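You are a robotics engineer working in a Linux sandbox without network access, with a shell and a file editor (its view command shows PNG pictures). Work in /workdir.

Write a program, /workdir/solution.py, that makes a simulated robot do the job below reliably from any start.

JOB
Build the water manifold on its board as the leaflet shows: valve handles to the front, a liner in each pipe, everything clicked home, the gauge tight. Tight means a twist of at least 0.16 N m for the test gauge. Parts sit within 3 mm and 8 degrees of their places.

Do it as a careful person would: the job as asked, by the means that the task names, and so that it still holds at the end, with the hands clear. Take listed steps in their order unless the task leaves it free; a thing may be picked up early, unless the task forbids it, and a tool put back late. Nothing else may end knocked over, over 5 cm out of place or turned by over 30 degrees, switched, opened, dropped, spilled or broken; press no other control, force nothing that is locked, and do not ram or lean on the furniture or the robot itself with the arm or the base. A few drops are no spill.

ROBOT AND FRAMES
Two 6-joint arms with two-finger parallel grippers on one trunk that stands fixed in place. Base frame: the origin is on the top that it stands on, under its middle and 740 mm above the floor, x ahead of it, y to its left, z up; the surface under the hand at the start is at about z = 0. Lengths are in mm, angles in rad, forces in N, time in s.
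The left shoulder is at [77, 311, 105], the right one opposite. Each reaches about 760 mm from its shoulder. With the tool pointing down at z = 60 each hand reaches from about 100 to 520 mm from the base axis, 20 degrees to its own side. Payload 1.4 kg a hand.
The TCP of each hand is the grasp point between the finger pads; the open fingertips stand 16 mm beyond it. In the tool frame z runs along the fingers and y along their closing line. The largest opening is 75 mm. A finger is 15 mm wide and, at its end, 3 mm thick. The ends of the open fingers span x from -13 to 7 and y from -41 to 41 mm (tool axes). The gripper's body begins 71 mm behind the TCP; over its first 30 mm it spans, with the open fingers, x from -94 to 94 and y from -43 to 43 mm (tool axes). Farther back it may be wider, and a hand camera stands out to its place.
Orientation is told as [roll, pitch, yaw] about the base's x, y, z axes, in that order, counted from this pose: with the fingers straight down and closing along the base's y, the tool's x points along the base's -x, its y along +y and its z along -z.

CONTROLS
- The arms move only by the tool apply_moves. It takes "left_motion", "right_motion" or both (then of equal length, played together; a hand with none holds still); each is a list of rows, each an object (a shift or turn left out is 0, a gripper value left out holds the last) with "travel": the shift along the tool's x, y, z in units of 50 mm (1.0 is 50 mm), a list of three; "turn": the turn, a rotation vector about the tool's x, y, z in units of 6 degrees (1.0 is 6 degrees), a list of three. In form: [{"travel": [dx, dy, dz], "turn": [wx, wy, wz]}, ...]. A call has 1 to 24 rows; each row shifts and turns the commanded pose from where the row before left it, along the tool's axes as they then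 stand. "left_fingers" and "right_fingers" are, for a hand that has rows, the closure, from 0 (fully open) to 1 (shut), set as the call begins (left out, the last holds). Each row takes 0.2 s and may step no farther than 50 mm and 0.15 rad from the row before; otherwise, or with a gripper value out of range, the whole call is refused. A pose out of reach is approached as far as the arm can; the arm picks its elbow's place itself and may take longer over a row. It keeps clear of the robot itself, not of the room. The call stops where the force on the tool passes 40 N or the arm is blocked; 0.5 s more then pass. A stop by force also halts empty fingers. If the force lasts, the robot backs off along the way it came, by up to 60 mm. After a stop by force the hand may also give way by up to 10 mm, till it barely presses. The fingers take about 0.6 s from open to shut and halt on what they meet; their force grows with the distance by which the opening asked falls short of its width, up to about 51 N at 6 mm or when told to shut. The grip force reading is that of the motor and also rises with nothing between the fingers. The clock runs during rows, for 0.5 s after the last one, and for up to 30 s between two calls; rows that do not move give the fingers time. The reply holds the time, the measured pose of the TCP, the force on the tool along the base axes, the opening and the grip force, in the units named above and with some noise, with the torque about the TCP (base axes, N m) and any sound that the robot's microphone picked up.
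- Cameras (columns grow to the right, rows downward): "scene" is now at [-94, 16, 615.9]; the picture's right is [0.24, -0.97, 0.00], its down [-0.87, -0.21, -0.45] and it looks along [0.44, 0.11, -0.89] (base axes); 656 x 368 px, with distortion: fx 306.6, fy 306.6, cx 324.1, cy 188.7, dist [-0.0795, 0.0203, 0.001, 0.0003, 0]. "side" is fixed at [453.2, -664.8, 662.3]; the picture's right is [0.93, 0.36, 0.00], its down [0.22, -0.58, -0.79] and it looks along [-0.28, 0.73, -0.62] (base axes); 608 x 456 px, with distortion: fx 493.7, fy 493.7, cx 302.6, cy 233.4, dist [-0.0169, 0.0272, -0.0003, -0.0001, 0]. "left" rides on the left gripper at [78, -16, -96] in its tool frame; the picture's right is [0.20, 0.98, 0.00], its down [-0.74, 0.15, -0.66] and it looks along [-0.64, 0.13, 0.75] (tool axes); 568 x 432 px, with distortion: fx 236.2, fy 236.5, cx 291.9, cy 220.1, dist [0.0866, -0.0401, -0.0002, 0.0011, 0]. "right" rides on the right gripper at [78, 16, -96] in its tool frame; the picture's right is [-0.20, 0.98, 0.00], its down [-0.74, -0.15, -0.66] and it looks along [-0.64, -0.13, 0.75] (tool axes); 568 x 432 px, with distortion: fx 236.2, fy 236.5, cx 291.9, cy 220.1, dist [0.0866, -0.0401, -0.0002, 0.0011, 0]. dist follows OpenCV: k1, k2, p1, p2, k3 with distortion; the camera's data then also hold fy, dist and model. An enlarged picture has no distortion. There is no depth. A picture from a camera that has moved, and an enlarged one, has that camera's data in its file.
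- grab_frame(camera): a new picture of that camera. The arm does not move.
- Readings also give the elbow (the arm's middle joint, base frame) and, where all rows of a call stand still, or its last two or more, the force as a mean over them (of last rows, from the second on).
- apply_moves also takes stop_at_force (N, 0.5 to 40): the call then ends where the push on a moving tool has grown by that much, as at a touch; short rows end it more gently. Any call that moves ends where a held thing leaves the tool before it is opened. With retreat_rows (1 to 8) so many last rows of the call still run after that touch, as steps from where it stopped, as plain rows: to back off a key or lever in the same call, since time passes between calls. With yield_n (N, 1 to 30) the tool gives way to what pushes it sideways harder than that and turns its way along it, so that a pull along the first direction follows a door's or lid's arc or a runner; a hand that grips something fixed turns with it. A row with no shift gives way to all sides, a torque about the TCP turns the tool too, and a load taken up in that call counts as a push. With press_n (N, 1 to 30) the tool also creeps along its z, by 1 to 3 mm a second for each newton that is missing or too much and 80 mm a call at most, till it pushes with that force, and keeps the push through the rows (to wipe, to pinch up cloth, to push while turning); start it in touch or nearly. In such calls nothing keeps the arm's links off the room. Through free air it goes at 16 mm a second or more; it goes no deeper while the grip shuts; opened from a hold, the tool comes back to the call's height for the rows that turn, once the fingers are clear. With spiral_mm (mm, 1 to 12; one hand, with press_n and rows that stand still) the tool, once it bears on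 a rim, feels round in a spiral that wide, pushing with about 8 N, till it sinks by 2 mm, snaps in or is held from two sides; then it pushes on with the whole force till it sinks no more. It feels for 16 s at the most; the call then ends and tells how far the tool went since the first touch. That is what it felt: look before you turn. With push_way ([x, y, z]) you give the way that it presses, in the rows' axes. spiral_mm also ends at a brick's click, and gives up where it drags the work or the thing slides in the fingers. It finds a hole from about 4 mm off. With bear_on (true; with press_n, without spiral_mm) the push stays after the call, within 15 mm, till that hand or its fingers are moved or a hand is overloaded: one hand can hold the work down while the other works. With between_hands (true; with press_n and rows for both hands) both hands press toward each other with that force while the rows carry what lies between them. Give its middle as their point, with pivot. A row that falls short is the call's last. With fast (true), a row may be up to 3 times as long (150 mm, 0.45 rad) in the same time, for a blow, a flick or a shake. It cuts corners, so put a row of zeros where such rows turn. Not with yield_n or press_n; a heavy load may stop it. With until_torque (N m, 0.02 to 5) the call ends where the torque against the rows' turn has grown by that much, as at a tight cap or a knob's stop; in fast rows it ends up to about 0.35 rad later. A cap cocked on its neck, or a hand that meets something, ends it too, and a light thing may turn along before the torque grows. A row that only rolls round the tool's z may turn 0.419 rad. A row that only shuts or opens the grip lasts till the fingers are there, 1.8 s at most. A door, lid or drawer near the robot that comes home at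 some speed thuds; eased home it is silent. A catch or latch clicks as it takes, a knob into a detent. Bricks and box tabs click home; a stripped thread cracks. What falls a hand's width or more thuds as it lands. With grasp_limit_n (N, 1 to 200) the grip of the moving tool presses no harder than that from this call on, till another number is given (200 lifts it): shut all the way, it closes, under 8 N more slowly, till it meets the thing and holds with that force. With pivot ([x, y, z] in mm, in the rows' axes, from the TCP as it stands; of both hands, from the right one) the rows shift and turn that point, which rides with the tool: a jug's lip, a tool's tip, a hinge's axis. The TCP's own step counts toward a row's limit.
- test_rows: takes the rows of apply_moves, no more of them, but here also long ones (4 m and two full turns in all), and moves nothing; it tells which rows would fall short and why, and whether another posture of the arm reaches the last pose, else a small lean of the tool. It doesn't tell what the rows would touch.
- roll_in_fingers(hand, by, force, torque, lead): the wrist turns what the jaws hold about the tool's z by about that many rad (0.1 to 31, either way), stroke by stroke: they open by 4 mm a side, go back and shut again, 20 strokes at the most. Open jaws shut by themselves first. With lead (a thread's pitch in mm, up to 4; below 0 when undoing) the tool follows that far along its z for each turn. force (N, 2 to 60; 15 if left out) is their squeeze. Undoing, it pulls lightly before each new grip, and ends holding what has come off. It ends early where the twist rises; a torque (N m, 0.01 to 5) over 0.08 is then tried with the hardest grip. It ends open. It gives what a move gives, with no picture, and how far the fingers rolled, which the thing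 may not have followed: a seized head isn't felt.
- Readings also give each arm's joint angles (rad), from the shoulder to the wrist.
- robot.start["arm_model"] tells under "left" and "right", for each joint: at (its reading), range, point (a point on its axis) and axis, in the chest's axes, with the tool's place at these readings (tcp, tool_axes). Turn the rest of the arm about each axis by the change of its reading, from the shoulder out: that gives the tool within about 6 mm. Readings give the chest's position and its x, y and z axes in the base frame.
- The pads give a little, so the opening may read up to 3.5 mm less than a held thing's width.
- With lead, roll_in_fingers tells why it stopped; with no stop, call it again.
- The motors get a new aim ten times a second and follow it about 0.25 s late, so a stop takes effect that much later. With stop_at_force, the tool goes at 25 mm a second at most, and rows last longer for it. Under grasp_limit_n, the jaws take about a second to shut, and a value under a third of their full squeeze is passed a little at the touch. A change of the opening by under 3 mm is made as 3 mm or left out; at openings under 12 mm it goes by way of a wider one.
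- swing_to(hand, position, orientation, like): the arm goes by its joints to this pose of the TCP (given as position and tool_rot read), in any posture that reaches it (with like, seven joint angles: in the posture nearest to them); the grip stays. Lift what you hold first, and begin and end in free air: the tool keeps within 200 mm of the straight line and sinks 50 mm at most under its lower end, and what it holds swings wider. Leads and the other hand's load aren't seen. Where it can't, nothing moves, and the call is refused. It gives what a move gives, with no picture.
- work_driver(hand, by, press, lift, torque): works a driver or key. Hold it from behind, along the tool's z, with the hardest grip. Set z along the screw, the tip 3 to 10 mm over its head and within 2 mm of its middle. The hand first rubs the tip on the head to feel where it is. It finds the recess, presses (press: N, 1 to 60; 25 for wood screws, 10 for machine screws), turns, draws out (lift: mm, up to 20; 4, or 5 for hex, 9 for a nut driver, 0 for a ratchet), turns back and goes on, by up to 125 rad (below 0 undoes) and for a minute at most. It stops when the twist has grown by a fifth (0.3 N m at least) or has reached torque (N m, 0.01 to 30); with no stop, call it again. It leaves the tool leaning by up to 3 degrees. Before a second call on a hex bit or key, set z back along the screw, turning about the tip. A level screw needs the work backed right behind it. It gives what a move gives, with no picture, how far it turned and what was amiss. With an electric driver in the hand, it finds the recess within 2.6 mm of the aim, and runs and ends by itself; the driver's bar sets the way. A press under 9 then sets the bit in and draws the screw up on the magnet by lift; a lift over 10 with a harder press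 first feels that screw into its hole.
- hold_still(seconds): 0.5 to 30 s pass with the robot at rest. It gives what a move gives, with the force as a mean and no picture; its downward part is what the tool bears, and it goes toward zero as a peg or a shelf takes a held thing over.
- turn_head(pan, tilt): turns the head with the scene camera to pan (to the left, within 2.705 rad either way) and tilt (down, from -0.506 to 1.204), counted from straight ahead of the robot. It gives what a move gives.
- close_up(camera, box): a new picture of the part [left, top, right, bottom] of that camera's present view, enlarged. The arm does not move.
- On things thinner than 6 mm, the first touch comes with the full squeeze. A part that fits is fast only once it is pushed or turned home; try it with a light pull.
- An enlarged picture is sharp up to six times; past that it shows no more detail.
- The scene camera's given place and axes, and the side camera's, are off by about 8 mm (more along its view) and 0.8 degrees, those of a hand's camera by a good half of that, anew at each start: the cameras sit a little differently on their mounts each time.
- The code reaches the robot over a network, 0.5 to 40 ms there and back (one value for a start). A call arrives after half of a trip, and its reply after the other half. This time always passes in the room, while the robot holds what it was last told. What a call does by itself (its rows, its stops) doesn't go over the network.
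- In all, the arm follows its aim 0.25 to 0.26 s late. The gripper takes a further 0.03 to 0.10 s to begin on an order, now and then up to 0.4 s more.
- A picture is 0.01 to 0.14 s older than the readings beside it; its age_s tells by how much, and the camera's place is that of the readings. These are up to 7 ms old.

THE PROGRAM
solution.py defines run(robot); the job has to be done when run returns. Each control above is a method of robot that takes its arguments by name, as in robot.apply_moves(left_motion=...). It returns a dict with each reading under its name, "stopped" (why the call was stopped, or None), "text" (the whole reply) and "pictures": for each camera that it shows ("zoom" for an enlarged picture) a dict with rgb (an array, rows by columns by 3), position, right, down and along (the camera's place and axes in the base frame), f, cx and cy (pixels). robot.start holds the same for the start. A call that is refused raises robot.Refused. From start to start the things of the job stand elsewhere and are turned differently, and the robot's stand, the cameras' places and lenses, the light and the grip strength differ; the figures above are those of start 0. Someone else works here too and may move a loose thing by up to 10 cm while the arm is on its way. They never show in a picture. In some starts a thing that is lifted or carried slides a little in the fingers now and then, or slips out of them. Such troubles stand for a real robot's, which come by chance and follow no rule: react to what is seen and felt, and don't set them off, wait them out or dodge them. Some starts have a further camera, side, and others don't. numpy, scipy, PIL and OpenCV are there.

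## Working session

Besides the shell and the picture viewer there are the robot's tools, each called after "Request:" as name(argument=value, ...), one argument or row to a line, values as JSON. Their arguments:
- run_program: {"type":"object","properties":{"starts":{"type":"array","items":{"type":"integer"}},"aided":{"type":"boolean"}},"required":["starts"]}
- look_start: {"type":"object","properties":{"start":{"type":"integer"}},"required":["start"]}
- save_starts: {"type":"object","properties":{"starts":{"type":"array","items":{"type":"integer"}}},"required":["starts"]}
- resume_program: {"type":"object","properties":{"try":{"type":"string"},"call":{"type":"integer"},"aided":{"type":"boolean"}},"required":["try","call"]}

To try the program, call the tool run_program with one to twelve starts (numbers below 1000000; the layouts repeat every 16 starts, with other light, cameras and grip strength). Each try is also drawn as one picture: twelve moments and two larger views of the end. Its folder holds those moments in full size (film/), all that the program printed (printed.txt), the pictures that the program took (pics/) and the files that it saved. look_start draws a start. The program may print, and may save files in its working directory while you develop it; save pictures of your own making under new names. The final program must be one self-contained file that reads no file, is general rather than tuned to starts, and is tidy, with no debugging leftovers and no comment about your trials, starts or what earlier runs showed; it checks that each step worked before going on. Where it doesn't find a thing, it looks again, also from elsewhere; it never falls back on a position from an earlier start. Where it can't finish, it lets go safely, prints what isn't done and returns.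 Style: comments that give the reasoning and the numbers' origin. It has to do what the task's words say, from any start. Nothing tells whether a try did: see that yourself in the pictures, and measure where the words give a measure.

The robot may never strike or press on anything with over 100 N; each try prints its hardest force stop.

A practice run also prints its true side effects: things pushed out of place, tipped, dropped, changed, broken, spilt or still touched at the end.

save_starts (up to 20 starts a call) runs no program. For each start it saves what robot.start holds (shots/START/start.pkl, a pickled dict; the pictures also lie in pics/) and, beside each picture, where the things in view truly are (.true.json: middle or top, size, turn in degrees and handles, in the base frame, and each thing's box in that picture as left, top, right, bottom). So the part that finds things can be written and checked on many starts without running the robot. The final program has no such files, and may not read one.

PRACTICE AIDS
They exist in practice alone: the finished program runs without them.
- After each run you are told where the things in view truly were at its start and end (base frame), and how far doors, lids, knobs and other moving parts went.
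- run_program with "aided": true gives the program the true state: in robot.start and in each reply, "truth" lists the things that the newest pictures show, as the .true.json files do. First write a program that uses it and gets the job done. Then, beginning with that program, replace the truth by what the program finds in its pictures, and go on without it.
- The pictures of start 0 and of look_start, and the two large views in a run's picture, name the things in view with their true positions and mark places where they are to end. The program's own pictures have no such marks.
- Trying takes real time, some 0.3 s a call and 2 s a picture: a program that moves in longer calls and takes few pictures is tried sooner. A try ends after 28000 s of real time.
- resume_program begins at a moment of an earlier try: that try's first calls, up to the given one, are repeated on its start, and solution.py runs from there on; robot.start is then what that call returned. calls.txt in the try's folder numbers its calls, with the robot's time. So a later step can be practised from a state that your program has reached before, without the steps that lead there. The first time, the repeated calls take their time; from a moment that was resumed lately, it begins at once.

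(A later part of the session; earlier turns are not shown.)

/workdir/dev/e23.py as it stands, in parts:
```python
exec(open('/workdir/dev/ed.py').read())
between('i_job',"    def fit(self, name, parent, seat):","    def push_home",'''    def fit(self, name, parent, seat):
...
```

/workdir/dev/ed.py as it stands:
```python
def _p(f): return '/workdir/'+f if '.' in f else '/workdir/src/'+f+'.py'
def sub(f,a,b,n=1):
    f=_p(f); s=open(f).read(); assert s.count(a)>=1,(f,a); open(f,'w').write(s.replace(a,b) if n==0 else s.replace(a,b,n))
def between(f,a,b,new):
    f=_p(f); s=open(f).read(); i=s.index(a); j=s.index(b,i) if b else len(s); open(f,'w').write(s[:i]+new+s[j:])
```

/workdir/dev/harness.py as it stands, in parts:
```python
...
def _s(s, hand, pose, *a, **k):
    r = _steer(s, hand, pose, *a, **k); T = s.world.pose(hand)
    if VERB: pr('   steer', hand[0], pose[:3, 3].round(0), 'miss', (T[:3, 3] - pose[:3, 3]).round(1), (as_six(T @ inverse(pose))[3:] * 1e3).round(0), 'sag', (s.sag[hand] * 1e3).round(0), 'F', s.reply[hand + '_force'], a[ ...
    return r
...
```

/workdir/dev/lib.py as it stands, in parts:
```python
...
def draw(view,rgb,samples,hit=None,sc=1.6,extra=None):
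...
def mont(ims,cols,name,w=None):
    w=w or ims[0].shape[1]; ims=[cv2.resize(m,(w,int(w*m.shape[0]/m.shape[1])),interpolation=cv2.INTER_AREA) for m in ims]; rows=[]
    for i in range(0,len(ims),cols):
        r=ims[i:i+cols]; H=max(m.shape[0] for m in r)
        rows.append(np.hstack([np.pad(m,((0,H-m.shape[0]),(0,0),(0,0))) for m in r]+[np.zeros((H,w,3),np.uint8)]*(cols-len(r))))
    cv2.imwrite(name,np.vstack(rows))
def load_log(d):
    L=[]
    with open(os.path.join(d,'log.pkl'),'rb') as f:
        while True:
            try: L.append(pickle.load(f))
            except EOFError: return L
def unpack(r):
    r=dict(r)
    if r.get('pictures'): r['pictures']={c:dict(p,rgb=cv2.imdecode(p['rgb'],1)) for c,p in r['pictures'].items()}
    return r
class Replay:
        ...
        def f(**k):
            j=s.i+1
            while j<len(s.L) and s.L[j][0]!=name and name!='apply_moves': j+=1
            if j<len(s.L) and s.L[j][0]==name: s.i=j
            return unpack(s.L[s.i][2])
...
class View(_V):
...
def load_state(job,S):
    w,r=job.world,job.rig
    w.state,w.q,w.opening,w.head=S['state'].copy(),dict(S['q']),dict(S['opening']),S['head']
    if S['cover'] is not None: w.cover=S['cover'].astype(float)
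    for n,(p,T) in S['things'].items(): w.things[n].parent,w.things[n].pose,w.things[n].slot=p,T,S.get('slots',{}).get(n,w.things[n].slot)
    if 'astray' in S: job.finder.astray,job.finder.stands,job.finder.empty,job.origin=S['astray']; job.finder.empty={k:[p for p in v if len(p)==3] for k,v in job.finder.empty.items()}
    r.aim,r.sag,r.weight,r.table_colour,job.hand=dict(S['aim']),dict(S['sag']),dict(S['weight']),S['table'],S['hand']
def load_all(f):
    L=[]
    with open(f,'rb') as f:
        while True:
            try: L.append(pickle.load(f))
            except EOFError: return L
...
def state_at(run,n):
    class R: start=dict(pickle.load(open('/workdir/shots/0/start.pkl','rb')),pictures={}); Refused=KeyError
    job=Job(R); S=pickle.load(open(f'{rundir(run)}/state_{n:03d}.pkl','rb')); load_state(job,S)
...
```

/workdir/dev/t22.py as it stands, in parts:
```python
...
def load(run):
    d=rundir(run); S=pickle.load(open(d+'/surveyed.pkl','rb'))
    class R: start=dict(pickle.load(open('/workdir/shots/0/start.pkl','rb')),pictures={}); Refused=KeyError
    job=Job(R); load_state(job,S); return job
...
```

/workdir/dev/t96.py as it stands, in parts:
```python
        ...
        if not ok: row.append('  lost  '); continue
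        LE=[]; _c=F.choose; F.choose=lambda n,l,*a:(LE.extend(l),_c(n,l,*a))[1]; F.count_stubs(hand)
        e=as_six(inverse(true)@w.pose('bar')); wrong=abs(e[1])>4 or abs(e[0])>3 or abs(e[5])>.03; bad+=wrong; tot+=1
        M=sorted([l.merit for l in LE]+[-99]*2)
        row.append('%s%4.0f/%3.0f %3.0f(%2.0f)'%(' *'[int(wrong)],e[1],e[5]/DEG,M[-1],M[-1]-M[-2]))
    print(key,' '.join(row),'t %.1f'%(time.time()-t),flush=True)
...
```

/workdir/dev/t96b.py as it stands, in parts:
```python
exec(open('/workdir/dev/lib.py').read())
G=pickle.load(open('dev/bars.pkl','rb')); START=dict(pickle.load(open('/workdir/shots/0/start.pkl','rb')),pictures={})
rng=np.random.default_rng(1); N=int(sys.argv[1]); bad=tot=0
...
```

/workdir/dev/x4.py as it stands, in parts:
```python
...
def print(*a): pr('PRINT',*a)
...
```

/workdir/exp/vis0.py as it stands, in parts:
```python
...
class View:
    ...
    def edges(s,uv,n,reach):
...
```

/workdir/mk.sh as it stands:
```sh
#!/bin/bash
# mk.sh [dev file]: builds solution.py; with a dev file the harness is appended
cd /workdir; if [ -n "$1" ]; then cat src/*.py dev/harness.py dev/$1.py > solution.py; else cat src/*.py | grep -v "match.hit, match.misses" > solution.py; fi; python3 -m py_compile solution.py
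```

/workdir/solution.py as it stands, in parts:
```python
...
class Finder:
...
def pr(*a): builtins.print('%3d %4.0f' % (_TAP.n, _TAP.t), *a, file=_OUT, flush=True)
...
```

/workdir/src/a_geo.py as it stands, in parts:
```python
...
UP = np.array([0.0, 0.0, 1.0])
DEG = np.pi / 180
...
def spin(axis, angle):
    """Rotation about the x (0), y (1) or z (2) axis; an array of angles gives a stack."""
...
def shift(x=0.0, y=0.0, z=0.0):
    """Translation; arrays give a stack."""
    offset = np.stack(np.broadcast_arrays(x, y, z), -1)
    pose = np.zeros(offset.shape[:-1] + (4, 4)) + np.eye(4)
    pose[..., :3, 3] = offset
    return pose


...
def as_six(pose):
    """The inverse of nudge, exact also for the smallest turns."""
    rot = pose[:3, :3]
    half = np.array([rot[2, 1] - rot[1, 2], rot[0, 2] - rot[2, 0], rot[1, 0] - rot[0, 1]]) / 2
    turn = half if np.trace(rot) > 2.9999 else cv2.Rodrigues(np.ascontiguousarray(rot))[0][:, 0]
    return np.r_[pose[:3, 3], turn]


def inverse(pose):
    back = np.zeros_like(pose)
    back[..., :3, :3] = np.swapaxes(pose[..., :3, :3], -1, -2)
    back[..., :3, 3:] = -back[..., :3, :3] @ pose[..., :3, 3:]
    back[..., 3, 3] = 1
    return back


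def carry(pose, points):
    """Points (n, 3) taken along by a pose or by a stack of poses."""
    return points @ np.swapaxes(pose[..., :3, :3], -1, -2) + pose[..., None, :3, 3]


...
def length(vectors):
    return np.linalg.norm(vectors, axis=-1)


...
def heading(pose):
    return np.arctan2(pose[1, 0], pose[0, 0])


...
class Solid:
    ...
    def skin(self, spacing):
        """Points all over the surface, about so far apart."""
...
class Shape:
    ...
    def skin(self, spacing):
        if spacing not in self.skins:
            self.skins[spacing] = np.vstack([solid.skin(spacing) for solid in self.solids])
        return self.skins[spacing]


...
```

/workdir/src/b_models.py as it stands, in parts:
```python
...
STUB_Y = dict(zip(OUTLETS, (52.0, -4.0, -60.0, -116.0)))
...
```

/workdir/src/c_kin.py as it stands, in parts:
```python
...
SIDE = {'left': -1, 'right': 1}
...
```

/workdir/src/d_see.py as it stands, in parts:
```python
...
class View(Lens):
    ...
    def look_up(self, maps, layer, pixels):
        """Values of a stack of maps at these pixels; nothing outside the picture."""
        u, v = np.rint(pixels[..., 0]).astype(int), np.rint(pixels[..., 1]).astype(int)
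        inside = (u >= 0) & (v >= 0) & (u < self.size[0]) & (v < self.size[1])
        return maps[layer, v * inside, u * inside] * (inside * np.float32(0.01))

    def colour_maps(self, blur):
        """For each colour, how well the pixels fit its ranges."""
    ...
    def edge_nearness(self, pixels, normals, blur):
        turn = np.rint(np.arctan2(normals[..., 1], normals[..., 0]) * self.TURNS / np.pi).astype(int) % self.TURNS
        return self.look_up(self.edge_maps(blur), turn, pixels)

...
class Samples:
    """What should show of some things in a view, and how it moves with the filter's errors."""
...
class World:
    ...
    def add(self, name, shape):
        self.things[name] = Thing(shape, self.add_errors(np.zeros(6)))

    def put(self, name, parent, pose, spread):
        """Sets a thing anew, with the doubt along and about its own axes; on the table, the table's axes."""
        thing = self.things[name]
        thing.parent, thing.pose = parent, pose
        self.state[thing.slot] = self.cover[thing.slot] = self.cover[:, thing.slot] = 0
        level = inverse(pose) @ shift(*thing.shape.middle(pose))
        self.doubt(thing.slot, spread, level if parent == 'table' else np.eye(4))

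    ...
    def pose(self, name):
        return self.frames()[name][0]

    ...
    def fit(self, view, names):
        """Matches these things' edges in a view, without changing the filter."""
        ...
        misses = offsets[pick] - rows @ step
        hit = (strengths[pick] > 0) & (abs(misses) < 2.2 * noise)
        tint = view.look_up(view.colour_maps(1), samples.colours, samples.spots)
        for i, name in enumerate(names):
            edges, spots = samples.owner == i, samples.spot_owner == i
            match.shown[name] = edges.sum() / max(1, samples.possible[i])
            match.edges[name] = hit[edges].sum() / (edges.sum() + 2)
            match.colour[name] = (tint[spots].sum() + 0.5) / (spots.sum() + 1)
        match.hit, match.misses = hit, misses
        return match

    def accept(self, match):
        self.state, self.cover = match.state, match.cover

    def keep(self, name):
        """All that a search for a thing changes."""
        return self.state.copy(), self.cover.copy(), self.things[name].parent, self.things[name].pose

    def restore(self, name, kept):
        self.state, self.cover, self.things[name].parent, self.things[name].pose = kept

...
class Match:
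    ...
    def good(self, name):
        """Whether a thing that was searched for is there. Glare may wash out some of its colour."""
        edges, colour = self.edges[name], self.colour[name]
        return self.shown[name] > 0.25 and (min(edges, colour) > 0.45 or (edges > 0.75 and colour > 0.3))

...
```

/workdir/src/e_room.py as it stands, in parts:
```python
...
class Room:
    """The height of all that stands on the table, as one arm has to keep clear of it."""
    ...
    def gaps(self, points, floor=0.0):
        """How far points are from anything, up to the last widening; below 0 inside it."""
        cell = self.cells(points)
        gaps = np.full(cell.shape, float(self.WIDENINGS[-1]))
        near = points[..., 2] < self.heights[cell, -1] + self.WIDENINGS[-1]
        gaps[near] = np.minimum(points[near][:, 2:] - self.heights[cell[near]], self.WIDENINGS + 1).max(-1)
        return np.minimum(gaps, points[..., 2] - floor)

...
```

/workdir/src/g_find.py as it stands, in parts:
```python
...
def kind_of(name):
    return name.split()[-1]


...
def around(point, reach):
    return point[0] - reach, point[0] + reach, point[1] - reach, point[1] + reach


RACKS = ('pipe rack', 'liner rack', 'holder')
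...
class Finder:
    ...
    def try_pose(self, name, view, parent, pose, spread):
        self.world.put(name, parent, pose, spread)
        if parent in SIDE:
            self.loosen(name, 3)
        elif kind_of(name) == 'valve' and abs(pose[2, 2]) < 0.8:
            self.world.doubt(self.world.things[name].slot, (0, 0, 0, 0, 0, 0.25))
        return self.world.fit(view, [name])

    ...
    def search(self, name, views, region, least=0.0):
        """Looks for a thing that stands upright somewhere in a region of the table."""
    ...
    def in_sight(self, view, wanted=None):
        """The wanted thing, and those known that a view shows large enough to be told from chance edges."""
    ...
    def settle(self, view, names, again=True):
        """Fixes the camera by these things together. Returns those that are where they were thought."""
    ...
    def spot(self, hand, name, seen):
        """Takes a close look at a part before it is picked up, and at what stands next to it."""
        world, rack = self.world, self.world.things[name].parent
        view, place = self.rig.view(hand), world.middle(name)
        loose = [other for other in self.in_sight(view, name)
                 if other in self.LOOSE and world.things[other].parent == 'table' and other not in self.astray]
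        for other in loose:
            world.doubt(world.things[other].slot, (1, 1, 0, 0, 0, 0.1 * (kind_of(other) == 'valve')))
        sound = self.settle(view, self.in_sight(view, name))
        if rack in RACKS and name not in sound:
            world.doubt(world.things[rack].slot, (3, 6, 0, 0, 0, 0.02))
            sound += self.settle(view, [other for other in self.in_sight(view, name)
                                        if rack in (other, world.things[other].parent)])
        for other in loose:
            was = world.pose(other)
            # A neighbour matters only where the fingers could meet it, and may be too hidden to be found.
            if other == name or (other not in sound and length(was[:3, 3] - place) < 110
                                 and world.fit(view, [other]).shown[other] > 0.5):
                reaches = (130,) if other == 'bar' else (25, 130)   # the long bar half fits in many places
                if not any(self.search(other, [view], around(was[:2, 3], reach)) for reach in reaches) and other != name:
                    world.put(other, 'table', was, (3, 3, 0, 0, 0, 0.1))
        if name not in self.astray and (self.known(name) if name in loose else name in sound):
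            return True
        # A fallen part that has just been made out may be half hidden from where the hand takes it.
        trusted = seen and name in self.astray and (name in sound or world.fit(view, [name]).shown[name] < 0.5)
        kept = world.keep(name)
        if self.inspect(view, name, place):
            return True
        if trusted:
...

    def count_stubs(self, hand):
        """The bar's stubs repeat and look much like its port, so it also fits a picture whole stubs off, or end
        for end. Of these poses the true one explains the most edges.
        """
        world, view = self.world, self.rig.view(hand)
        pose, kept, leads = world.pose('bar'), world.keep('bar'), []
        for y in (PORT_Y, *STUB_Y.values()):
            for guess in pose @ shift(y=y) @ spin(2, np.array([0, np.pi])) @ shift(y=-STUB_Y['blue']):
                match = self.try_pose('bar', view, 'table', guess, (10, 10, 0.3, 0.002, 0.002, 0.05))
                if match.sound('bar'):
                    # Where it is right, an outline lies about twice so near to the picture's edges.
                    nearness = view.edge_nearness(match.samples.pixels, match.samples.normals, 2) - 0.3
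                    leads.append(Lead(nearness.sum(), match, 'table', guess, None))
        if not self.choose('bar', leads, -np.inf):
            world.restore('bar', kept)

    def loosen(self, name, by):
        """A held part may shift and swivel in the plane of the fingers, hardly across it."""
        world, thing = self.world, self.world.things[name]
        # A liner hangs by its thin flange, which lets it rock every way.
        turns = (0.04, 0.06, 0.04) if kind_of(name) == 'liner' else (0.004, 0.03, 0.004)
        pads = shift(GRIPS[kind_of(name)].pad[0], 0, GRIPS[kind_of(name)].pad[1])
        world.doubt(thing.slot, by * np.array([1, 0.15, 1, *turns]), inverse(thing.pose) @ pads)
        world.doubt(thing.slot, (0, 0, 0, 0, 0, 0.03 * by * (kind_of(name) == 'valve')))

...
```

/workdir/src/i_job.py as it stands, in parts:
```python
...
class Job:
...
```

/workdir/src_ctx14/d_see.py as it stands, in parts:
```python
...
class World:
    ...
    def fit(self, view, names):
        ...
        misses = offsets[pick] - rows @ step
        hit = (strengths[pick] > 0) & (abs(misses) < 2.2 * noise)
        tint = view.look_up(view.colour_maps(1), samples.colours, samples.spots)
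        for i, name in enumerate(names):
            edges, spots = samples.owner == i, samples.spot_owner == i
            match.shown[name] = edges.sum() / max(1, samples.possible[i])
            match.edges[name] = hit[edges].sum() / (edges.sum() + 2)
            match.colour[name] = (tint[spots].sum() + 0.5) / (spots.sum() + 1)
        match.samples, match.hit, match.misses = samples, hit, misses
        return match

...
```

```bash
cd /workdir && export OMP_NUM_THREADS=1 && cat > dev/t100.py <<'E'
exec(open('/workdir/dev/lib.py').read())
G=pickle.load(open('dev/bars.pkl','rb')); START=dict(pickle.load(open('/workdir/shots/0/start.pkl','rb')),pictures={})
al=lambda k,t:shift(y=-4+56*k)@spin(2,t*np.pi)@shift(y=4)
AL=[(k,t) for t in (0,1) for k in range(-2,3)]; D=[]
for key,(S,hand,reply,A) in G.items():
    class R: start=START; Refused=KeyError
    job=Job(R); load_state(job,S); load_state(job,A); w,F=job.world,job.finder; true=w.pose('bar')
    view=View(hand,unpack(reply)['pictures'][hand],job.rig.table_colour[hand]); load_state(job,S); w.things['bar'].parent=None; F.settle(view,F.in_sight(view)); kept=w.keep('bar'); row=[]
    for k0,t0 in ((0,0),(-1,0),(1,0),(0,1),(-1,1),(1,1)):
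        w.restore('bar',kept); m=F.try_pose('bar',view,'table',true@al(k0,t0),(24,24,.1,.002,.002,.05))
        if not m.good('bar'): row.append('    -    '); continue
        w.accept(m); pose=w.pose('bar'); sc=[]; right=[]
        for k,t in AL:
            w.put('bar','table',pose@al(k,t),np.zeros(6)); s=Samples(w,view,['bar'],w.state); tint=view.look_up(view.colour_maps(1),s.colours,s.spots)
            sc.append((len(s.pixels),view.edge_nearness(s.pixels,s.normals,2).sum(),view.edge_nearness(s.pixels,s.normals,4).sum(),(tint-.4).sum())); e=as_six(inverse(true)@w.pose('bar')); right.append(abs(e[1])<20 and abs(e[5])<.3)
        sc=np.array(sc); right=np.array(right); D.append((sc,right,(k0,t0),key)); v=sc[:,1]-.25*sc[:,0]
        row.append('%4.0f     '%(v[right].max(initial=-99)-v[~right].max()))
    print(key,''.join(row),flush=True)
pickle.dump(D,open('dev/bars_e.pkl','wb'))
for col in (1,2):
  for c in (.1,.15,.2,.25,.3):
    for wc in (0,.5,1):
        M=[]
        for sc,right,*_ in D:
            v=sc[:,col]-c*sc[:,0]+wc*sc[:,3]; M.append(v[right].max(initial=-99)-v[~right].max())
        M=np.sort(M); print(col,c,wc,len(M),M[:6].round(1),np.median(M).round(1))
E
time python3 dev/t100.py
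```

```text
048_start113   19       19       15       14       19       17     
048_start114   27         -      24       26       25       26     
048_start117    9       11        8        8        8        9     
048_start126   25       25       24       25       24       24     
050_start118   20         -      19       18       17       18     
050_start119   11       10       11       11       11       10     
050_start120   25       22       21       17       20       21     
050_start122   15       14       16       12       14       24     
050_start123   13         -       8       11       11        5     
050_start125   17       15       17       16       16       16     
051_start128   17       18       17       17       18       16     
051_start130   27         -      25       23       28       29     
051_start131   21         -      10        4       17        7     
051_start132   14       12        8       12       12        9     
051_start133   26         -      20       21       25       23     
051_start140   21       20       18       19       20       18     
051_start142   27       27       26       25       25       26     
051_start153   22       22       22       21       23       19     
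052_start159   26       25       25       25       24       25     
052_start161   21         -      22       16       22       18     
052_start166   14       14       12       12       13       11     
052_start169   12       12       11       12       11       13     
052_start170   11       13       10       12       10       12     
052_start171   18       18       14       18       17       14     
052_start174   23       21       22       23       21       23     
052_start175   25       26       22       24       26       26     
056_start210   25       20       22       21       21       20     
1 0.1 0 155 [-8.  -7.1 -6.8 -4.8 -3.1 -2.7] 12.0
1 0.1 0.5 155 [-4.5 -3.8 -2.7 -1.5 -0.6  0.3] 15.5
1 0.1 1 155 [-1.  -0.5  1.5  1.7  1.9  2. ] 17.8
1 0.15 0 155 [-3.5 -2.1 -1.5 -0.6  1.7  2. ] 13.4
1 0.15 0.5 155 [-0.   1.2  2.6  2.7  4.5  4.7] 16.7
1 0.15 1 155 [3.4 4.5 5.9 6.5 6.7 6.7] 20.3
1 0.2 0 155 [0.9 2.9 3.6 3.6 3.8 6.2] 16.4
1 0.2 0.5 155 [4.4 5.2 6.2 6.9 7.3 7.7] 18.5
1 0.2 1 155 [6.9 7.3 7.4 7.9 7.9 8.3] 21.4
1 0.25 0 155 [4.  5.4 7.1 7.7 7.8 7.9] 18.3
1 0.25 0.5 155 [5.7 7.9 8.  8.2 8.2 8.7] 21.3
1 0.25 1 155 [7.4 7.5 7.6 8.  9.2 9.2] 23.2
1 0.3 0 155 [4.5 7.6 8.4 8.5 8.7 8.7] 19.9
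1 0.3 0.5 155 [6.1 8.1 8.2 8.3 8.7 9. ] 22.4
1 0.3 1 155 [7.7 7.7 7.8 8.1 9.4 9.6] 25.0
2 0.1 0 155 [-13.  -11.3 -10.8 -10.7 -10.3 -10.2] 4.8
2 0.1 0.5 155 [-9.5 -8.3 -8.  -7.8 -7.5 -7.3] 7.6
2 0.1 1 155 [-6.8 -6.1 -5.8 -5.6 -5.3 -4.7] 11.0
2 0.15 0 155 [-8.5 -7.9 -7.6 -7.  -6.8 -6.7] 5.8
2 0.15 0.5 155 [-5.1 -4.6 -3.4 -3.3 -3.3 -3.2] 10.6
2 0.15 1 155 [-1.7 -1.6 -1.3 -0.9 -0.7 -0.5] 12.8
2 0.2 0 155 [-4.5 -4.3 -4.1 -3.8 -3.5 -3.5] 8.2
2 0.2 0.5 155 [-1.2 -0.6 -0.   0.7  0.9  1.1] 11.5
2 0.2 1 155 [2.1 2.8 3.4 3.6 4.2 4.3] 14.5
2 0.25 0 155 [-1.1 -1.1 -0.6 -0.3 -0.3 -0.2] 10.6
2 0.25 0.5 155 [2.2 3.2 3.8 3.9 4.3 4.6] 13.4
2 0.25 1 155 [5.  5.3 5.5 6.  6.  6.4] 15.7
2 0.3 0 155 [2.2 2.3 2.6 2.9 3.  3. ] 11.8
2 0.3 0.5 155 [5.6 5.6 6.  6.2 6.2 6.2] 14.7
2 0.3 1 155 [5.2 5.5 6.1 6.4 6.5 6.6] 17.0
real	0m56.477s
user	0m56.519s
sys	0m0.501s
```

```bash
cd /workdir && export OMP_NUM_THREADS=1 && cp src_ctx14/d_see.py src/d_see.py && python3 - <<'E'
exec(open('dev/ed.py').read())
sub('mk.sh','match.hit, match.misses','match.samples, match.hit')
between('g_find',"    def count_stubs(self, hand):","    def loosen(self, name, by):",'''    def count_stubs(self, hand):
        """The bar's stubs repeat and look much like its port, so it also fits a picture whole stubs off, or end
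        for end. Of these poses the true one explains the most of the picture.
        """
        world, view = self.world, self.rig.view(hand)
        pose, kept = world.pose('bar'), world.keep('bar')

        def evidence(guess):
            """Each sample speaks for or against, counted from about half of what it gives where it is right."""
            world.put('bar', 'table', guess, np.zeros(6))
            samples = Samples(world, view, ['bar'], world.state)
            return (np.sum(view.edge_nearness(samples.pixels, samples.normals, 2) - 0.3)
                    + np.sum(view.look_up(view.colour_maps(1), samples.colours, samples.spots) - 0.4))

        middle, pitch = STUB_Y['blue'], STUB_Y['red'] - STUB_Y['blue']
        best = max((pose @ shift(y=middle + stubs * pitch) @ spin(2, turn) @ shift(y=-middle)
                    for stubs in range(-2, 3) for turn in (0, np.pi)), key=evidence)
        world.restore('bar', kept)
        if not np.allclose(best, pose):
            world.put('bar', 'table', best, (4, 4, 0.3, 0.002, 0.002, 0.02))
            self.settle(view, self.in_sight(view, 'bar'))

''')
s=open('dev/t96.py').read()
s=s.replace("LE=[]; _c=F.choose; F.choose=lambda n,l,*a:(LE.extend(l),_c(n,l,*a))[1]; F.count_stubs(hand)","p0=w.pose('bar'); F.count_stubs(hand); ch=length(as_six(inverse(p0)@w.pose('bar')))>1")
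s=s.replace("        M=sorted([l.merit for l in LE]+[-99]*2)\n","").replace("%3.0f(%2.0f)'","%s'").replace("M[-1],M[-1]-M[-2]","' C'[int(ch)]")
open('dev/t96.py','w').write(s)
E
grep -n "def keep" -A3 src/d_see.py; time python3 dev/t96.py 8
```

```text
417:    def keep(self, name):
418-        """All that a search for a thing changes."""
419-        return self.state.copy(), self.cover.copy(), self.things[name].parent, self.things[name].pose
420-
048_start113     0/  0 C    -0/ -0 C    -0/  0      -0/ -0       0/ -0 C    -0/ -0       0/  0   * -11/ -3 C t 1.9
048_start114    -0/ -0   *  -3/ -3      -0/  0   *  -4/ -3       0/  0   *  -3/ -3      -0/ -0   *  -7/ -4   t 1.3
048_start117    -1/ -0       0/  0      -3/ -1 C    -1/ -0      -0/ -0 C *   4/ -1       0/  0      -0/  0 C t 1.5
048_start126     0/  0      -0/ -0      -0/ -0 C    -0/ -0       0/ -0      -0/ -0 C    -0/ -0       0/ -0   t 1.5
050_start118    -0/ -0      -0/  0      -0/  0   *  45/ -1 C    -0/  0      -0/  0      -0/  0      -0/ -0   t 1.8
050_start119     0/  0 C     0/  0       0/  0       0/  0       0/  0       0/  0       0/  0   *   3/ -1 C t 1.8
050_start120     0/ -0      -0/ -0       1/  0   *  -3/ -0      -0/ -0      -0/  0       0/  0   *  -5/ -1   t 1.4
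050_start122     0/  0 C     0/  0      -0/ -0       0/  0 C   lost      -2/ -0       0/  0      -0/  0   t 1.6
050_start123     0/  0      -1/ -0       0/  0       0/  0       0/  0      -0/ -0      -0/  0       0/  0 C t 1.7
050_start125    -0/ -0      -0/ -0      -0/ -0      -0/ -0      -0/ -0      -1/ -0      -0/ -0      -0/ -0   t 1.5
051_start128     0/  0      -0/ -0      -0/  0      -0/ -0      -0/ -0 C *   7/ -1      -0/ -0      -0/ -0   t 1.4
051_start130    -0/ -0      -0/ -0      -0/ -0   * -17/ -1      -0/ -0      -2/ -0      -0/ -0      -0/ -0 C t 1.3
051_start131    -0/ -0      -2/ -0 C     0/ -0 C *   2/  3 C    -2/ -0 C    -1/ -0 C    -2/ -0      -1/ -0   t 1.5
051_start132     0/ -0 C     0/  0       0/  0   *   7/ -5       1/  0 C *  10/ -4      -0/  0       0/  0 C t 1.9
051_start133     0/  0   * -19/ -4       0/  0      -0/  0       0/  0       0/  0      -0/ -0   *  -6/ -1   t 1.6
051_start140    -0/ -0      -0/ -0       0/  0      -0/ -0      -0/ -0      -0/ -0      -0/ -0      -0/ -0   t 1.5
051_start142     0/ -0       0/ -0      -0/ -0       0/  0      -0/  0      -0/ -0      -0/ -0      -0/ -0   t 1.6
051_start153     0/  0       0/  0      -0/  0      -0/  0      -0/  0       0/  0 C    -0/  0       0/  0   t 1.8
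052_start159     0/ -0      -0/ -0 C    -0/ -0       0/  0       0/ -0       0/  0      -0/ -0       0/ -0   t 1.7
052_start161     0/ -0      -0/ -0      -0/ -0       0/  0      -0/ -0      -0/ -0      -0/ -0   * -18/ -0   t 1.6
052_start166     0/  0       0/  0       0/  0 C    -0/  0       0/  0 C     0/  0 C     0/  0 C    -0/  0   t 1.5
052_start169    -0/ -0      -0/ -0      -0/ -0       0/ -0       0/ -0      -0/  0      -0/ -0      -0/ -0   t 1.6
052_start170    -0/ -0   *  -3/ -0 C    -0/ -0   *  -8/  1 C    -1/ -0   * -25/ -7      -0/ -0   *  -4/  1   t 1.6
052_start171     0/  0 C    -0/ -0       0/  0       0/  0       0/  0 C     0/ -0 C     0/  0       0/  0 C t 1.7
052_start174     0/  0       0/ -0       0/  0       0/  0       0/  0       0/ -0      -0/ -0       0/  0   t 1.7
052_start175     0/  0      -0/ -0       0/ -0      -0/ -0 C    -0/ -0      -0/ -0       0/ -0      -0/ -0   t 1.4
056_start210     0/ -0 C *   1/ -3      -0/ -0       0/ -0      -0/ -0 C *  14/ -5      -0/ -0       0/ -0   t 1.5
wrong 24 of 215
real	5m36.371s
user	5m35.390s
sys	0m5.663s
```

```bash
cd /workdir && export OMP_NUM_THREADS=1 && python3 - <<'E'
exec(open('dev/ed.py').read())
sub('g_find',"""        sound = self.settle(view, self.in_sight(view, name))
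        if rack in RACKS""","""        # A loose bar has as many edges as the board, and would drag the camera along if it has been moved.
        sound = self.settle(view, [other for other in self.in_sight(view, name) if other != 'bar' or other not in loose])
        if rack in RACKS""")
E
time python3 dev/t96.py 8
```

```text
048_start113    -0/ -0      -1/ -0      -1/ -0      -0/ -0      -0/  0      -1/ -0      -0/ -0      -1/ -0   t 1.5
048_start114     0/  0       0/  0       0/  0       0/  0       0/  0       0/ -0       0/  0 C    -0/ -0   t 1.1
048_start117    -1/ -0      -0/ -0      -2/ -1 C    -0/ -0 C    -0/ -0 C    -0/  0      -0/ -0 C    -0/ -0   t 1.2
048_start126    -0/ -0      -0/ -0      -0/ -0      -0/ -0       0/ -0      -0/ -0      -0/ -0       0/ -0   t 1.5
050_start118    -0/  0      -1/ -0      -0/  0      -0/  0      -0/ -0      -0/ -0 C    -0/  0      -1/ -0   t 1.5
050_start119     0/  0 C     0/  0 C     0/  0       0/  0       0/  0 C     0/  0       0/  0       0/  0 C t 1.5
050_start120    -0/  0      -0/ -0      -0/  0      -0/  0      -0/ -0      -0/  0      -0/  0       0/  0   t 1.5
050_start122    -0/ -0       0/  0 C    -0/ -0       0/  0      -0/  0 C    -0/ -0      -0/ -0      -0/  0   t 1.3
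050_start123    -0/  0      -0/ -0       0/  0       0/  0      -0/  0      -0/  0       0/  0       0/  0 C t 2.0
050_start125    -0/  0       0/  0      -0/  0      -0/  0      -0/ -0       0/  0 C    -0/ -0      -0/  0   t 1.8
051_start128    -0/ -0      -0/ -0      -0/ -0      -0/ -0      -0/ -0      -0/ -0      -0/ -0 C    -0/ -0   t 1.6
051_start130    -0/ -0      -0/ -0      -0/ -0      -0/ -0      -0/ -0      -0/ -0      -0/ -0      -0/ -0   t 1.5
051_start131    -3/ -1      -3/ -1 C    -0/ -0      -2/ -1 C    -0/ -0      -0/ -0      -0/ -0 C    -1/ -0 C t 1.7
051_start132     0/  0       0/  0       0/  0 C     0/  0       0/  0       0/  0       0/  0       0/  0   t 1.3
051_start133    -0/  0       0/ -0 C    -0/  0       0/  0 C    -0/ -0      -0/  0      -0/ -0      -0/ -0   t 1.3
051_start140    -0/ -0      -0/ -0      -0/  0      -0/ -0      -0/ -0       0/  0 C    -0/ -0      -0/ -0   t 1.1
051_start142     0/ -0      -0/ -0      -0/ -0       0/  0       0/ -0      -0/ -0      -0/ -0      -0/ -0   t 1.6
051_start153    -0/ -0       0/  0      -0/ -0       0/  0      -0/ -0       0/  0 C    -0/ -0      -0/ -0   t 1.7
052_start159     0/ -0       0/  0       0/ -0      -0/ -0 C    -0/ -0      -0/ -0       0/ -0      -0/ -0   t 1.5
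052_start161    -0/ -0      -0/ -0      -0/  0      -0/ -0      -0/ -0      -0/ -0      -0/  0      -0/ -0   t 1.6
052_start166     0/  0 C    -0/  0      -0/  0      -0/  0      -0/  0       0/  0 C    -0/  0       0/  0   t 1.1
052_start169    -0/ -0      -0/ -0      -0/ -0 C    -0/ -0      -0/ -0      -0/  0      -0/  0      -0/ -0   t 1.2
052_start170    -0/ -0       0/  0       0/  0 C    -0/ -0      -0/ -0      -0/ -0       0/  0      -0/  0   t 1.3
052_start171     0/  0      -1/ -0       0/  0      -0/  0       0/  0 C     0/  0       0/  0       0/  0 C t 1.2
052_start174    -0/ -0       0/  0      -0/ -0       0/  0       0/ -0      -0/ -0      -0/ -0      -0/ -0   t 1.5
052_start175    -0/ -0      -0/ -0      -0/ -0      -0/ -0      -0/ -0      -0/ -0 C    -0/ -0      -0/ -0   t 1.4
056_start210     0/ -0 C     0/ -0      -0/ -0       0/ -0       0/ -0 C     0/ -0       0/ -0      -0/ -0   t 1.3
wrong 0 of 216
real	5m27.800s
user	5m27.610s
sys	0m3.953s
```

```bash
cd /workdir && export OMP_NUM_THREADS=1 && cat > dev/t101.py <<'E'
exec(open('/workdir/dev/lib.py').read())
import re
out={}
for d in sorted(glob.glob('runs/05[0-2]*')):
    if not os.path.exists(d+'/views.pkl'): continue
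    L=load_log(d); A=load_all(d+'/views.pkl'); last={}; seen=set()
    for l in open(d+'/out.txt'):
        m=re.match(r'\s*(\d+)\s+\d+ plan (\w+ (?:clamp|valve|cap))',l)
        if m: last[m[2]]=int(m[1])
        m=re.match(r'\s*(\d+)\s+\d+ picked (\w+ (?:clamp|valve|cap))',l)
        if m and m[2] not in seen:
            name=m[2]; seen.add(name); n=last[name]
            V=[v for v in A if v[1]==n and v[0]=='before']; W=[v for v in A if v[1]==n and v[0]=='after']
            if not V or not W or V[0][2] not in SIDE or 'zoom' in L[V[0][3]['i']][2]['pictures'] or W[-1][3]['things'][name][0]!='table': continue
            out[d[5:],name]=(V[0][3],V[0][2],L[V[0][3]['i']][2],W[-1][3])
with open('dev/looses.pkl','wb') as f:
    for kv in out.items(): pickle.dump(kv,f)
print(len(out))
E
python3 dev/t101.py && cat > dev/t102.py <<'E'
exec(open('/workdir/dev/lib.py').read())
START=dict(pickle.load(open('/workdir/shots/0/start.pkl','rb')),pictures={})
rng=np.random.default_rng(int(sys.argv[2]) if len(sys.argv)>2 else 1); N=int(sys.argv[1]); from collections import Counter; C=Counter(); BAD=[]
for (key,name),(S,hand,reply,A) in load_all('dev/looses.pkl'):
    for k in range(N):
        class R: start=START; Refused=KeyError
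        job=Job(R); load_state(job,S); load_state(job,A); w,F=job.world,job.finder; true=w.pose(name); load_state(job,S); w.random=np.random.default_rng(k)
        view=View(hand,unpack(reply)['pictures'][hand],job.rig.table_colour[hand]); job.rig.view=lambda *a:view
        F.inspect=lambda *a:False; room=Room(w,hand,[name,*SIDE])
        for _ in range(50):
            a=rng.uniform(0,2*np.pi); r=rng.uniform(12,100); P=shift(r*np.cos(a),r*np.sin(a),0)@true@spin(2,rng.uniform(-25,25)*DEG)
            if room.gaps(carry(P,w.things[name].shape.skin(10))+6*UP).min()>2: break
        w.things[name].pose=P; w.state[w.things[name].slot]=0
        ok=F.spot(hand,name,False)
        if not ok: res='lost'
        else:
            e=as_six(inverse(true)@w.pose(name)); t=heading(inverse(true)@w.pose(name)); t={'cap':0,'clamp':abs(np.sin(t)),'valve':abs(t)}[kind_of(name)]
            res='wrong' if length(e[:2])>4 or t>.2 else 'ok'
        C[kind_of(name),res]+=1
        if res!='ok': print(key,name,res,'moved %.0f'%r,*([e[:2].round(),'%.2f'%t] if ok else []),flush=True); BAD.append((key,name,P,k,res))
print(sorted(C.items())); pickle.dump(BAD,open('dev/looses_bad.pkl','wb'))
E
time timeout 560 python3 dev/t102.py 1
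```

```text
217
050_start119 white cap wrong moved 13 [-0.  7.] 0.00
051_start130 red valve wrong moved 14 [-6. 10.] 0.02
051_start133 second clamp wrong moved 51 [80. 29.] 0.22
051_start140 orange valve wrong moved 30 [0. 0.] 0.21
051_start142 blue valve wrong moved 62 [17. 14.] 0.90
052_start161 second clamp wrong moved 76 [-8.  0.] 0.01
052_start169 first clamp wrong moved 42 [4. 0.] 0.01
052_start169 white valve wrong moved 19 [-8. 14.] 0.04
[(('cap', 'ok'), 86), (('cap', 'wrong'), 1), (('clamp', 'ok'), 40), (('clamp', 'wrong'), 3), (('valve', 'ok'), 83), (('valve', 'wrong'), 4)]
real	3m26.237s
user	3m27.573s
sys	0m0.897s
```

```bash
cd /workdir && export OMP_NUM_THREADS=1 && cat > dev/t103.py <<'E'
exec(open('/workdir/dev/lib.py').read())
START=dict(pickle.load(open('/workdir/shots/0/start.pkl','rb')),pictures={})
BAD={(b[0],b[1]):b for b in pickle.load(open('dev/looses_bad.pkl','rb'))}; M={}; ims=[]
for (key,name),(S,hand,reply,A) in load_all('dev/looses.pkl'):
    for b in [None]+([BAD[key,name]] if (key,name) in BAD else []):
        class R: start=START; Refused=KeyError
        job=Job(R); load_state(job,S); load_state(job,A); w,F=job.world,job.finder; true=w.pose(name); load_state(job,S)
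        view=View(hand,unpack(reply)['pictures'][hand],job.rig.table_colour[hand]); job.rig.view=lambda *a:view
        F.inspect=lambda *a:False; LE=[]; _c=F.choose; F.choose=lambda n,l,*a:(n==name and LE.append(sorted(l,key=lambda x:-x.merit)),_c(n,l,*a))[1]
        SO=[]; _s=F.settle; F.settle=lambda *a:(lambda r:(SO.append(r),r)[1])(_s(*a))
        if b: w.things[name].pose=b[2]; w.state[w.things[name].slot]=0
        ok=F.spot(hand,name,False)
        if b:
            print(key,name,'sound',SO[-1],[[('%.2f'%l.merit,'%.2f'%l.match.edges[name],(l.place-true[:3,3])[:2].round()) for l in ls] for ls in LE])
            m=w.fit(view,[name]); ims.append(draw(view,view.raw,m.samples,m.hit,1))
        else: M.setdefault(kind_of(name),[]).append((LE[0][0].merit if LE[0] else 0,name in SO[-1]))
for k,v in M.items(): print(k,np.sort([a for a,b in v])[:14].round(2),'median %.2f'%np.median([a for a,b in v]),'not sound',sum(not b for a,b in v),len(v))
mont(ims,4,'tmp_a.png',420)
E
time python3 dev/t103.py
```

```text
050_start119 white cap sound ['pipe rack', 'liner rack', 'white cap'] [[('1.97', '0.92', array([-0.,  7.]))]]
051_start130 red valve sound ['red valve'] [[('1.93', '0.94', array([-15.,   6.])), ('1.93', '0.94', array([-15.,   6.]))]]
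051_start133 second clamp sound ['gauge', 'red valve', 'blue valve'] [[('1.53', '0.58', array([59., 62.])), ('1.53', '0.60', array([57., 61.])), ('1.25', '0.47', array([35., 64.]))]]
051_start140 orange valve sound ['board', 'bar', 'gauge', 'first clamp'] [[('1.61', '0.76', array([-6., -1.])), ('1.60', '0.75', array([-6., -1.]))]]
051_start142 blue valve sound [] [[], [('1.44', '0.58', array([ 6., 22.]))]]
052_start161 second clamp sound ['gauge', 'red valve'] [[('1.62', '0.59', array([-7., -4.]))]]
052_start169 first clamp sound ['board', 'gauge', 'second clamp', 'red valve', 'white valve', 'blue valve'] [[('1.56', '0.56', array([-4.,  1.]))]]
052_start169 white valve sound ['white valve'] [[('1.93', '0.92', array([-15.,  13.])), ('1.92', '0.92', array([-15.,  13.]))]]
clamp [1.83 1.85 1.88 1.9  1.93 1.93 1.94 1.98 1.98 1.99 1.99 1.99 2.   2.  ] median 2.03 not sound 0 43
valve [1.71 1.75 1.76 1.81 1.82 1.82 1.83 1.83 1.83 1.83 1.84 1.84 1.84 1.84] median 1.90 not sound 0 87
cap [1.6  1.67 1.69 1.7  1.71 1.72 1.72 1.73 1.73 1.75 1.76 1.76 1.76 1.77] median 1.83 not sound 2 87
real	2m35.776s
user	2m35.513s
sys	0m2.877s
```

View /workdir/tmp_a.png

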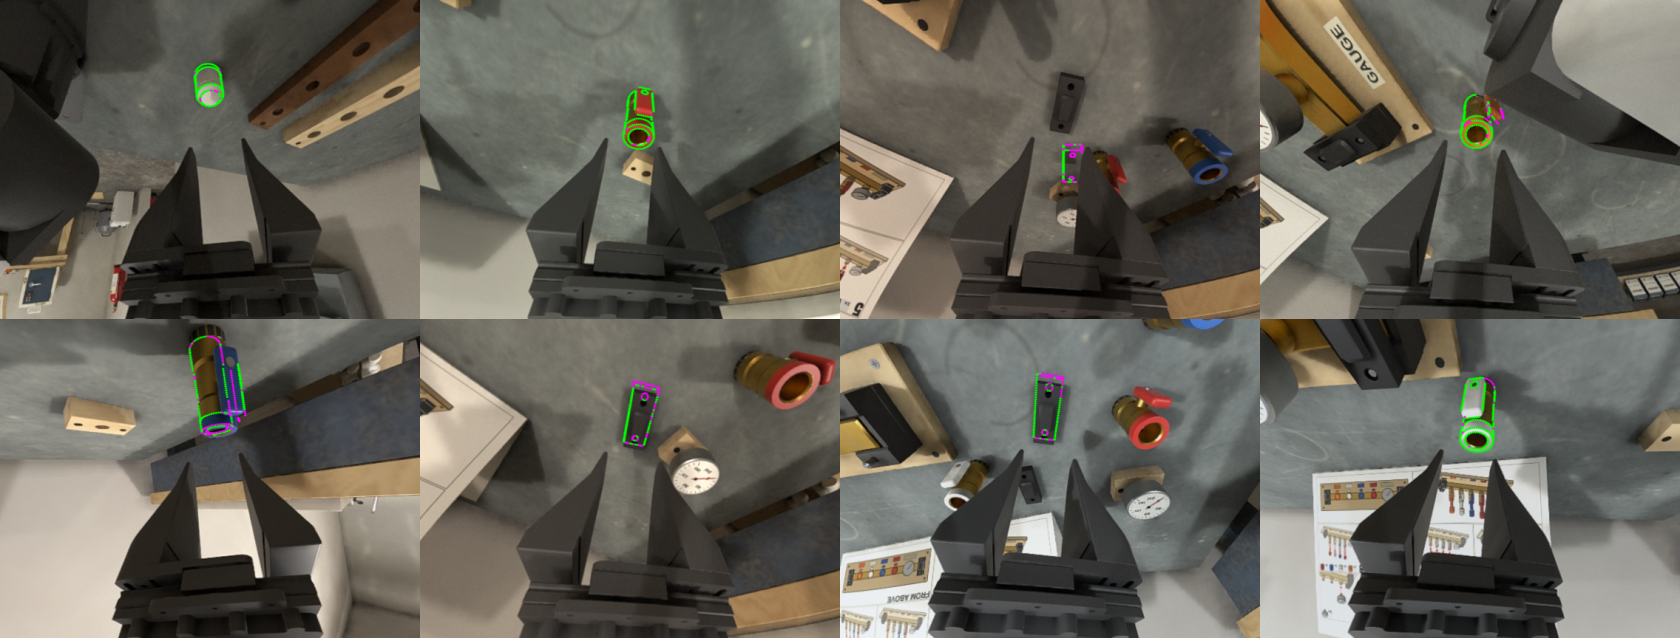

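```bash
cd /workdir && export OMP_NUM_THREADS=1 && python3 - <<'E'
exec(open('dev/ed.py').read())
between('g_find',"                reaches = (130,) if other == 'bar'","                    world.put(other, 'table', was","""                # A weak match near the old place may be just one end of a part that has been moved farther.
                searches = (self.search(other, [view], around(was[:2, 3], reach), least)
                            for reach, least in ((25, (self.SURE + 0.1) * (other == name)), (130, 0)))
                if not any(searches) and other != name:
""")
E
sed -n '/def spot/,/def count_stubs/p' src/g_find.py; time timeout 560 python3 dev/t102.py 1; time timeout 300 python3 dev/t96.py 4 | tail -28
```

```text
    def spot(self, hand, name, seen):
        """Takes a close look at a part before it is picked up, and at what stands next to it."""
        world, rack = self.world, self.world.things[name].parent
        view, place = self.rig.view(hand), world.middle(name)
        loose = [other for other in self.in_sight(view, name)
                 if other in self.LOOSE and world.things[other].parent == 'table' and other not in self.astray]
        for other in loose:
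            world.doubt(world.things[other].slot, (1, 1, 0, 0, 0, 0.1 * (kind_of(other) == 'valve')))
        # A loose bar has as many edges as the board, and would drag the camera along if it has been moved.
        sound = self.settle(view, [other for other in self.in_sight(view, name) if other != 'bar' or other not in loose])
        if rack in RACKS and name not in sound:
            world.doubt(world.things[rack].slot, (3, 6, 0, 0, 0, 0.02))
            sound += self.settle(view, [other for other in self.in_sight(view, name)
                                        if rack in (other, world.things[other].parent)])
        for other in loose:
            was = world.pose(other)
            # A neighbour matters only where the fingers could meet it, and may be too hidden to be found.
            if other == name or (other not in sound and length(was[:3, 3] - place) < 110
                                 and world.fit(view, [other]).shown[other] > 0.5):
                # A weak match near the old place may be just one end of a part that has been moved farther.
                searches = (self.search(other, [view], around(was[:2, 3], reach), least)
                            for reach, least in ((25, (self.SURE + 0.1) * (other == name)), (130, 0)))
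                if not any(searches) and other != name:
                    world.put(other, 'table', was, (3, 3, 0, 0, 0, 0.1))
        if name not in self.astray and (self.known(name) if name in loose else name in sound):
            return True
        # A fallen part that has just been made out may be half hidden from where the hand takes it.
        trusted = seen and name in self.astray and (name in sound or world.fit(view, [name]).shown[name] < 0.5)
        kept = world.keep(name)
        if self.inspect(view, name, place):
            return True
        if trusted:
            world.restore(name, kept)
            self.empty[name] = [other for other in self.empty[name] if length(other - place) > 30]
        return trusted

    def count_stubs(self, hand):
050_start119 white cap wrong moved 13 [-0.  7.] 0.00
051_start130 red valve wrong moved 14 [-6. 10.] 0.02
051_start142 blue valve wrong moved 62 [17. 14.] 0.90
052_start169 white valve wrong moved 19 [-8. 14.] 0.04
[(('cap', 'ok'), 86), (('cap', 'wrong'), 1), (('clamp', 'ok'), 43), (('valve', 'ok'), 84), (('valve', 'wrong'), 3)]
048_start113    -0/  0      -0/ -0 C    -0/ -0      -0/ -0   t 1.6
048_start114    -0/ -0       0/  0       0/  0       0/  0   t 0.9
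048_start117    -0/ -0 C    -1/ -1      -0/ -0 C    -2/ -1 C t 1.3
048_start126    -0/ -0       0/ -0      -0/ -0      -0/ -0 C t 1.5
050_start118    -0/ -0      -1/ -0      -0/ -0      -0/ -0 C t 2.4
050_start119     0/  0       0/  0       0/  0 C     0/  0   t 1.7
050_start120    -0/  0      -0/ -0      -0/  0       0/  0   t 1.7
050_start122    -0/ -0      -0/ -0      -0/ -0      -0/ -0   t 1.7
050_start123     0/  0      -0/ -0       0/  0      -0/ -0   t 2.3
050_start125    -0/  0       0/  0      -0/  0      -0/ -0   t 1.6
051_start128    -0/ -0      -0/ -0      -0/ -0      -0/ -0 C t 1.9
051_start130    -0/ -0      -0/ -0      -0/ -0      -0/ -0   t 1.4
051_start131     0/ -0 C    -2/ -1 C    -0/ -0 C    -0/ -0   t 1.2
051_start132     0/  0       0/  0       0/  0 C     0/  0 C t 1.5
051_start133     0/  0       0/  0      -0/  0      -0/  0   t 1.2
051_start140     0/ -0 C    -0/ -0      -0/ -0      -0/ -0   t 1.1
051_start142    -0/ -0       0/ -0      -0/ -0       0/  0 C t 1.6
051_start153    -0/ -0      -0/  0      -0/ -0      -0/ -0   t 1.9
052_start159     0/ -0       0/ -0       0/ -0      -0/ -0   t 1.6
052_start161    -0/  0      -0/ -0      -0/ -0      -0/ -0   t 1.9
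052_start166    -0/  0      -0/  0      -0/  0      -0/  0   t 1.8
052_start169     0/  0      -0/ -0       0/ -0 C     0/  0   t 2.4
052_start170    -0/ -0      -0/ -0      -0/ -0       0/  0   t 2.2
052_start171     0/  0       0/  0       0/  0      -1/ -0   t 1.5
052_start174     0/ -0       0/  0      -0/ -0      -0/ -0   t 2.0
052_start175    -0/ -0      -0/ -0      -0/ -0      -0/ -0 C t 2.3
056_start210    -0/ -0      -0/ -0       0/ -0       0/ -0   t 1.3
wrong 0 of 108
real	3m22.495s
user	3m23.757s
sys	0m0.676s

real	3m6.477s
user	3m7.042s
sys	0m2.020s
```

```bash
cd /workdir && ./mk.sh x4 && cat >> solution.py <<'E'
LAST=1
def HOOK(job):
    old=job.finder.survey; rng=np.random.default_rng(int(abs(job.rig.reply['left_position'][0]*1000+job.rig.reply['right_position'][1]*77)))
    def survey():
        old(); t=job.world.things['bar']; d=rng.choice([-1,1])*rng.uniform(30,95); t.pose=t.pose@shift(rng.uniform(-15,15),d)@spin(2,rng.uniform(-6,6)*DEG); pr('belief moved',d)
    job.finder.survey=survey
_cs=Finder.count_stubs
def _c(s,h):
    p=s.world.pose('bar'); _cs(s,h); pr('stubs',(as_six(inverse(p)@s.world.pose('bar'))*[1,1,1,57,57,57]).round(),s.world.middle('bar').round())
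Finder.count_stubs=_c
E
```

```text
(no output)
```

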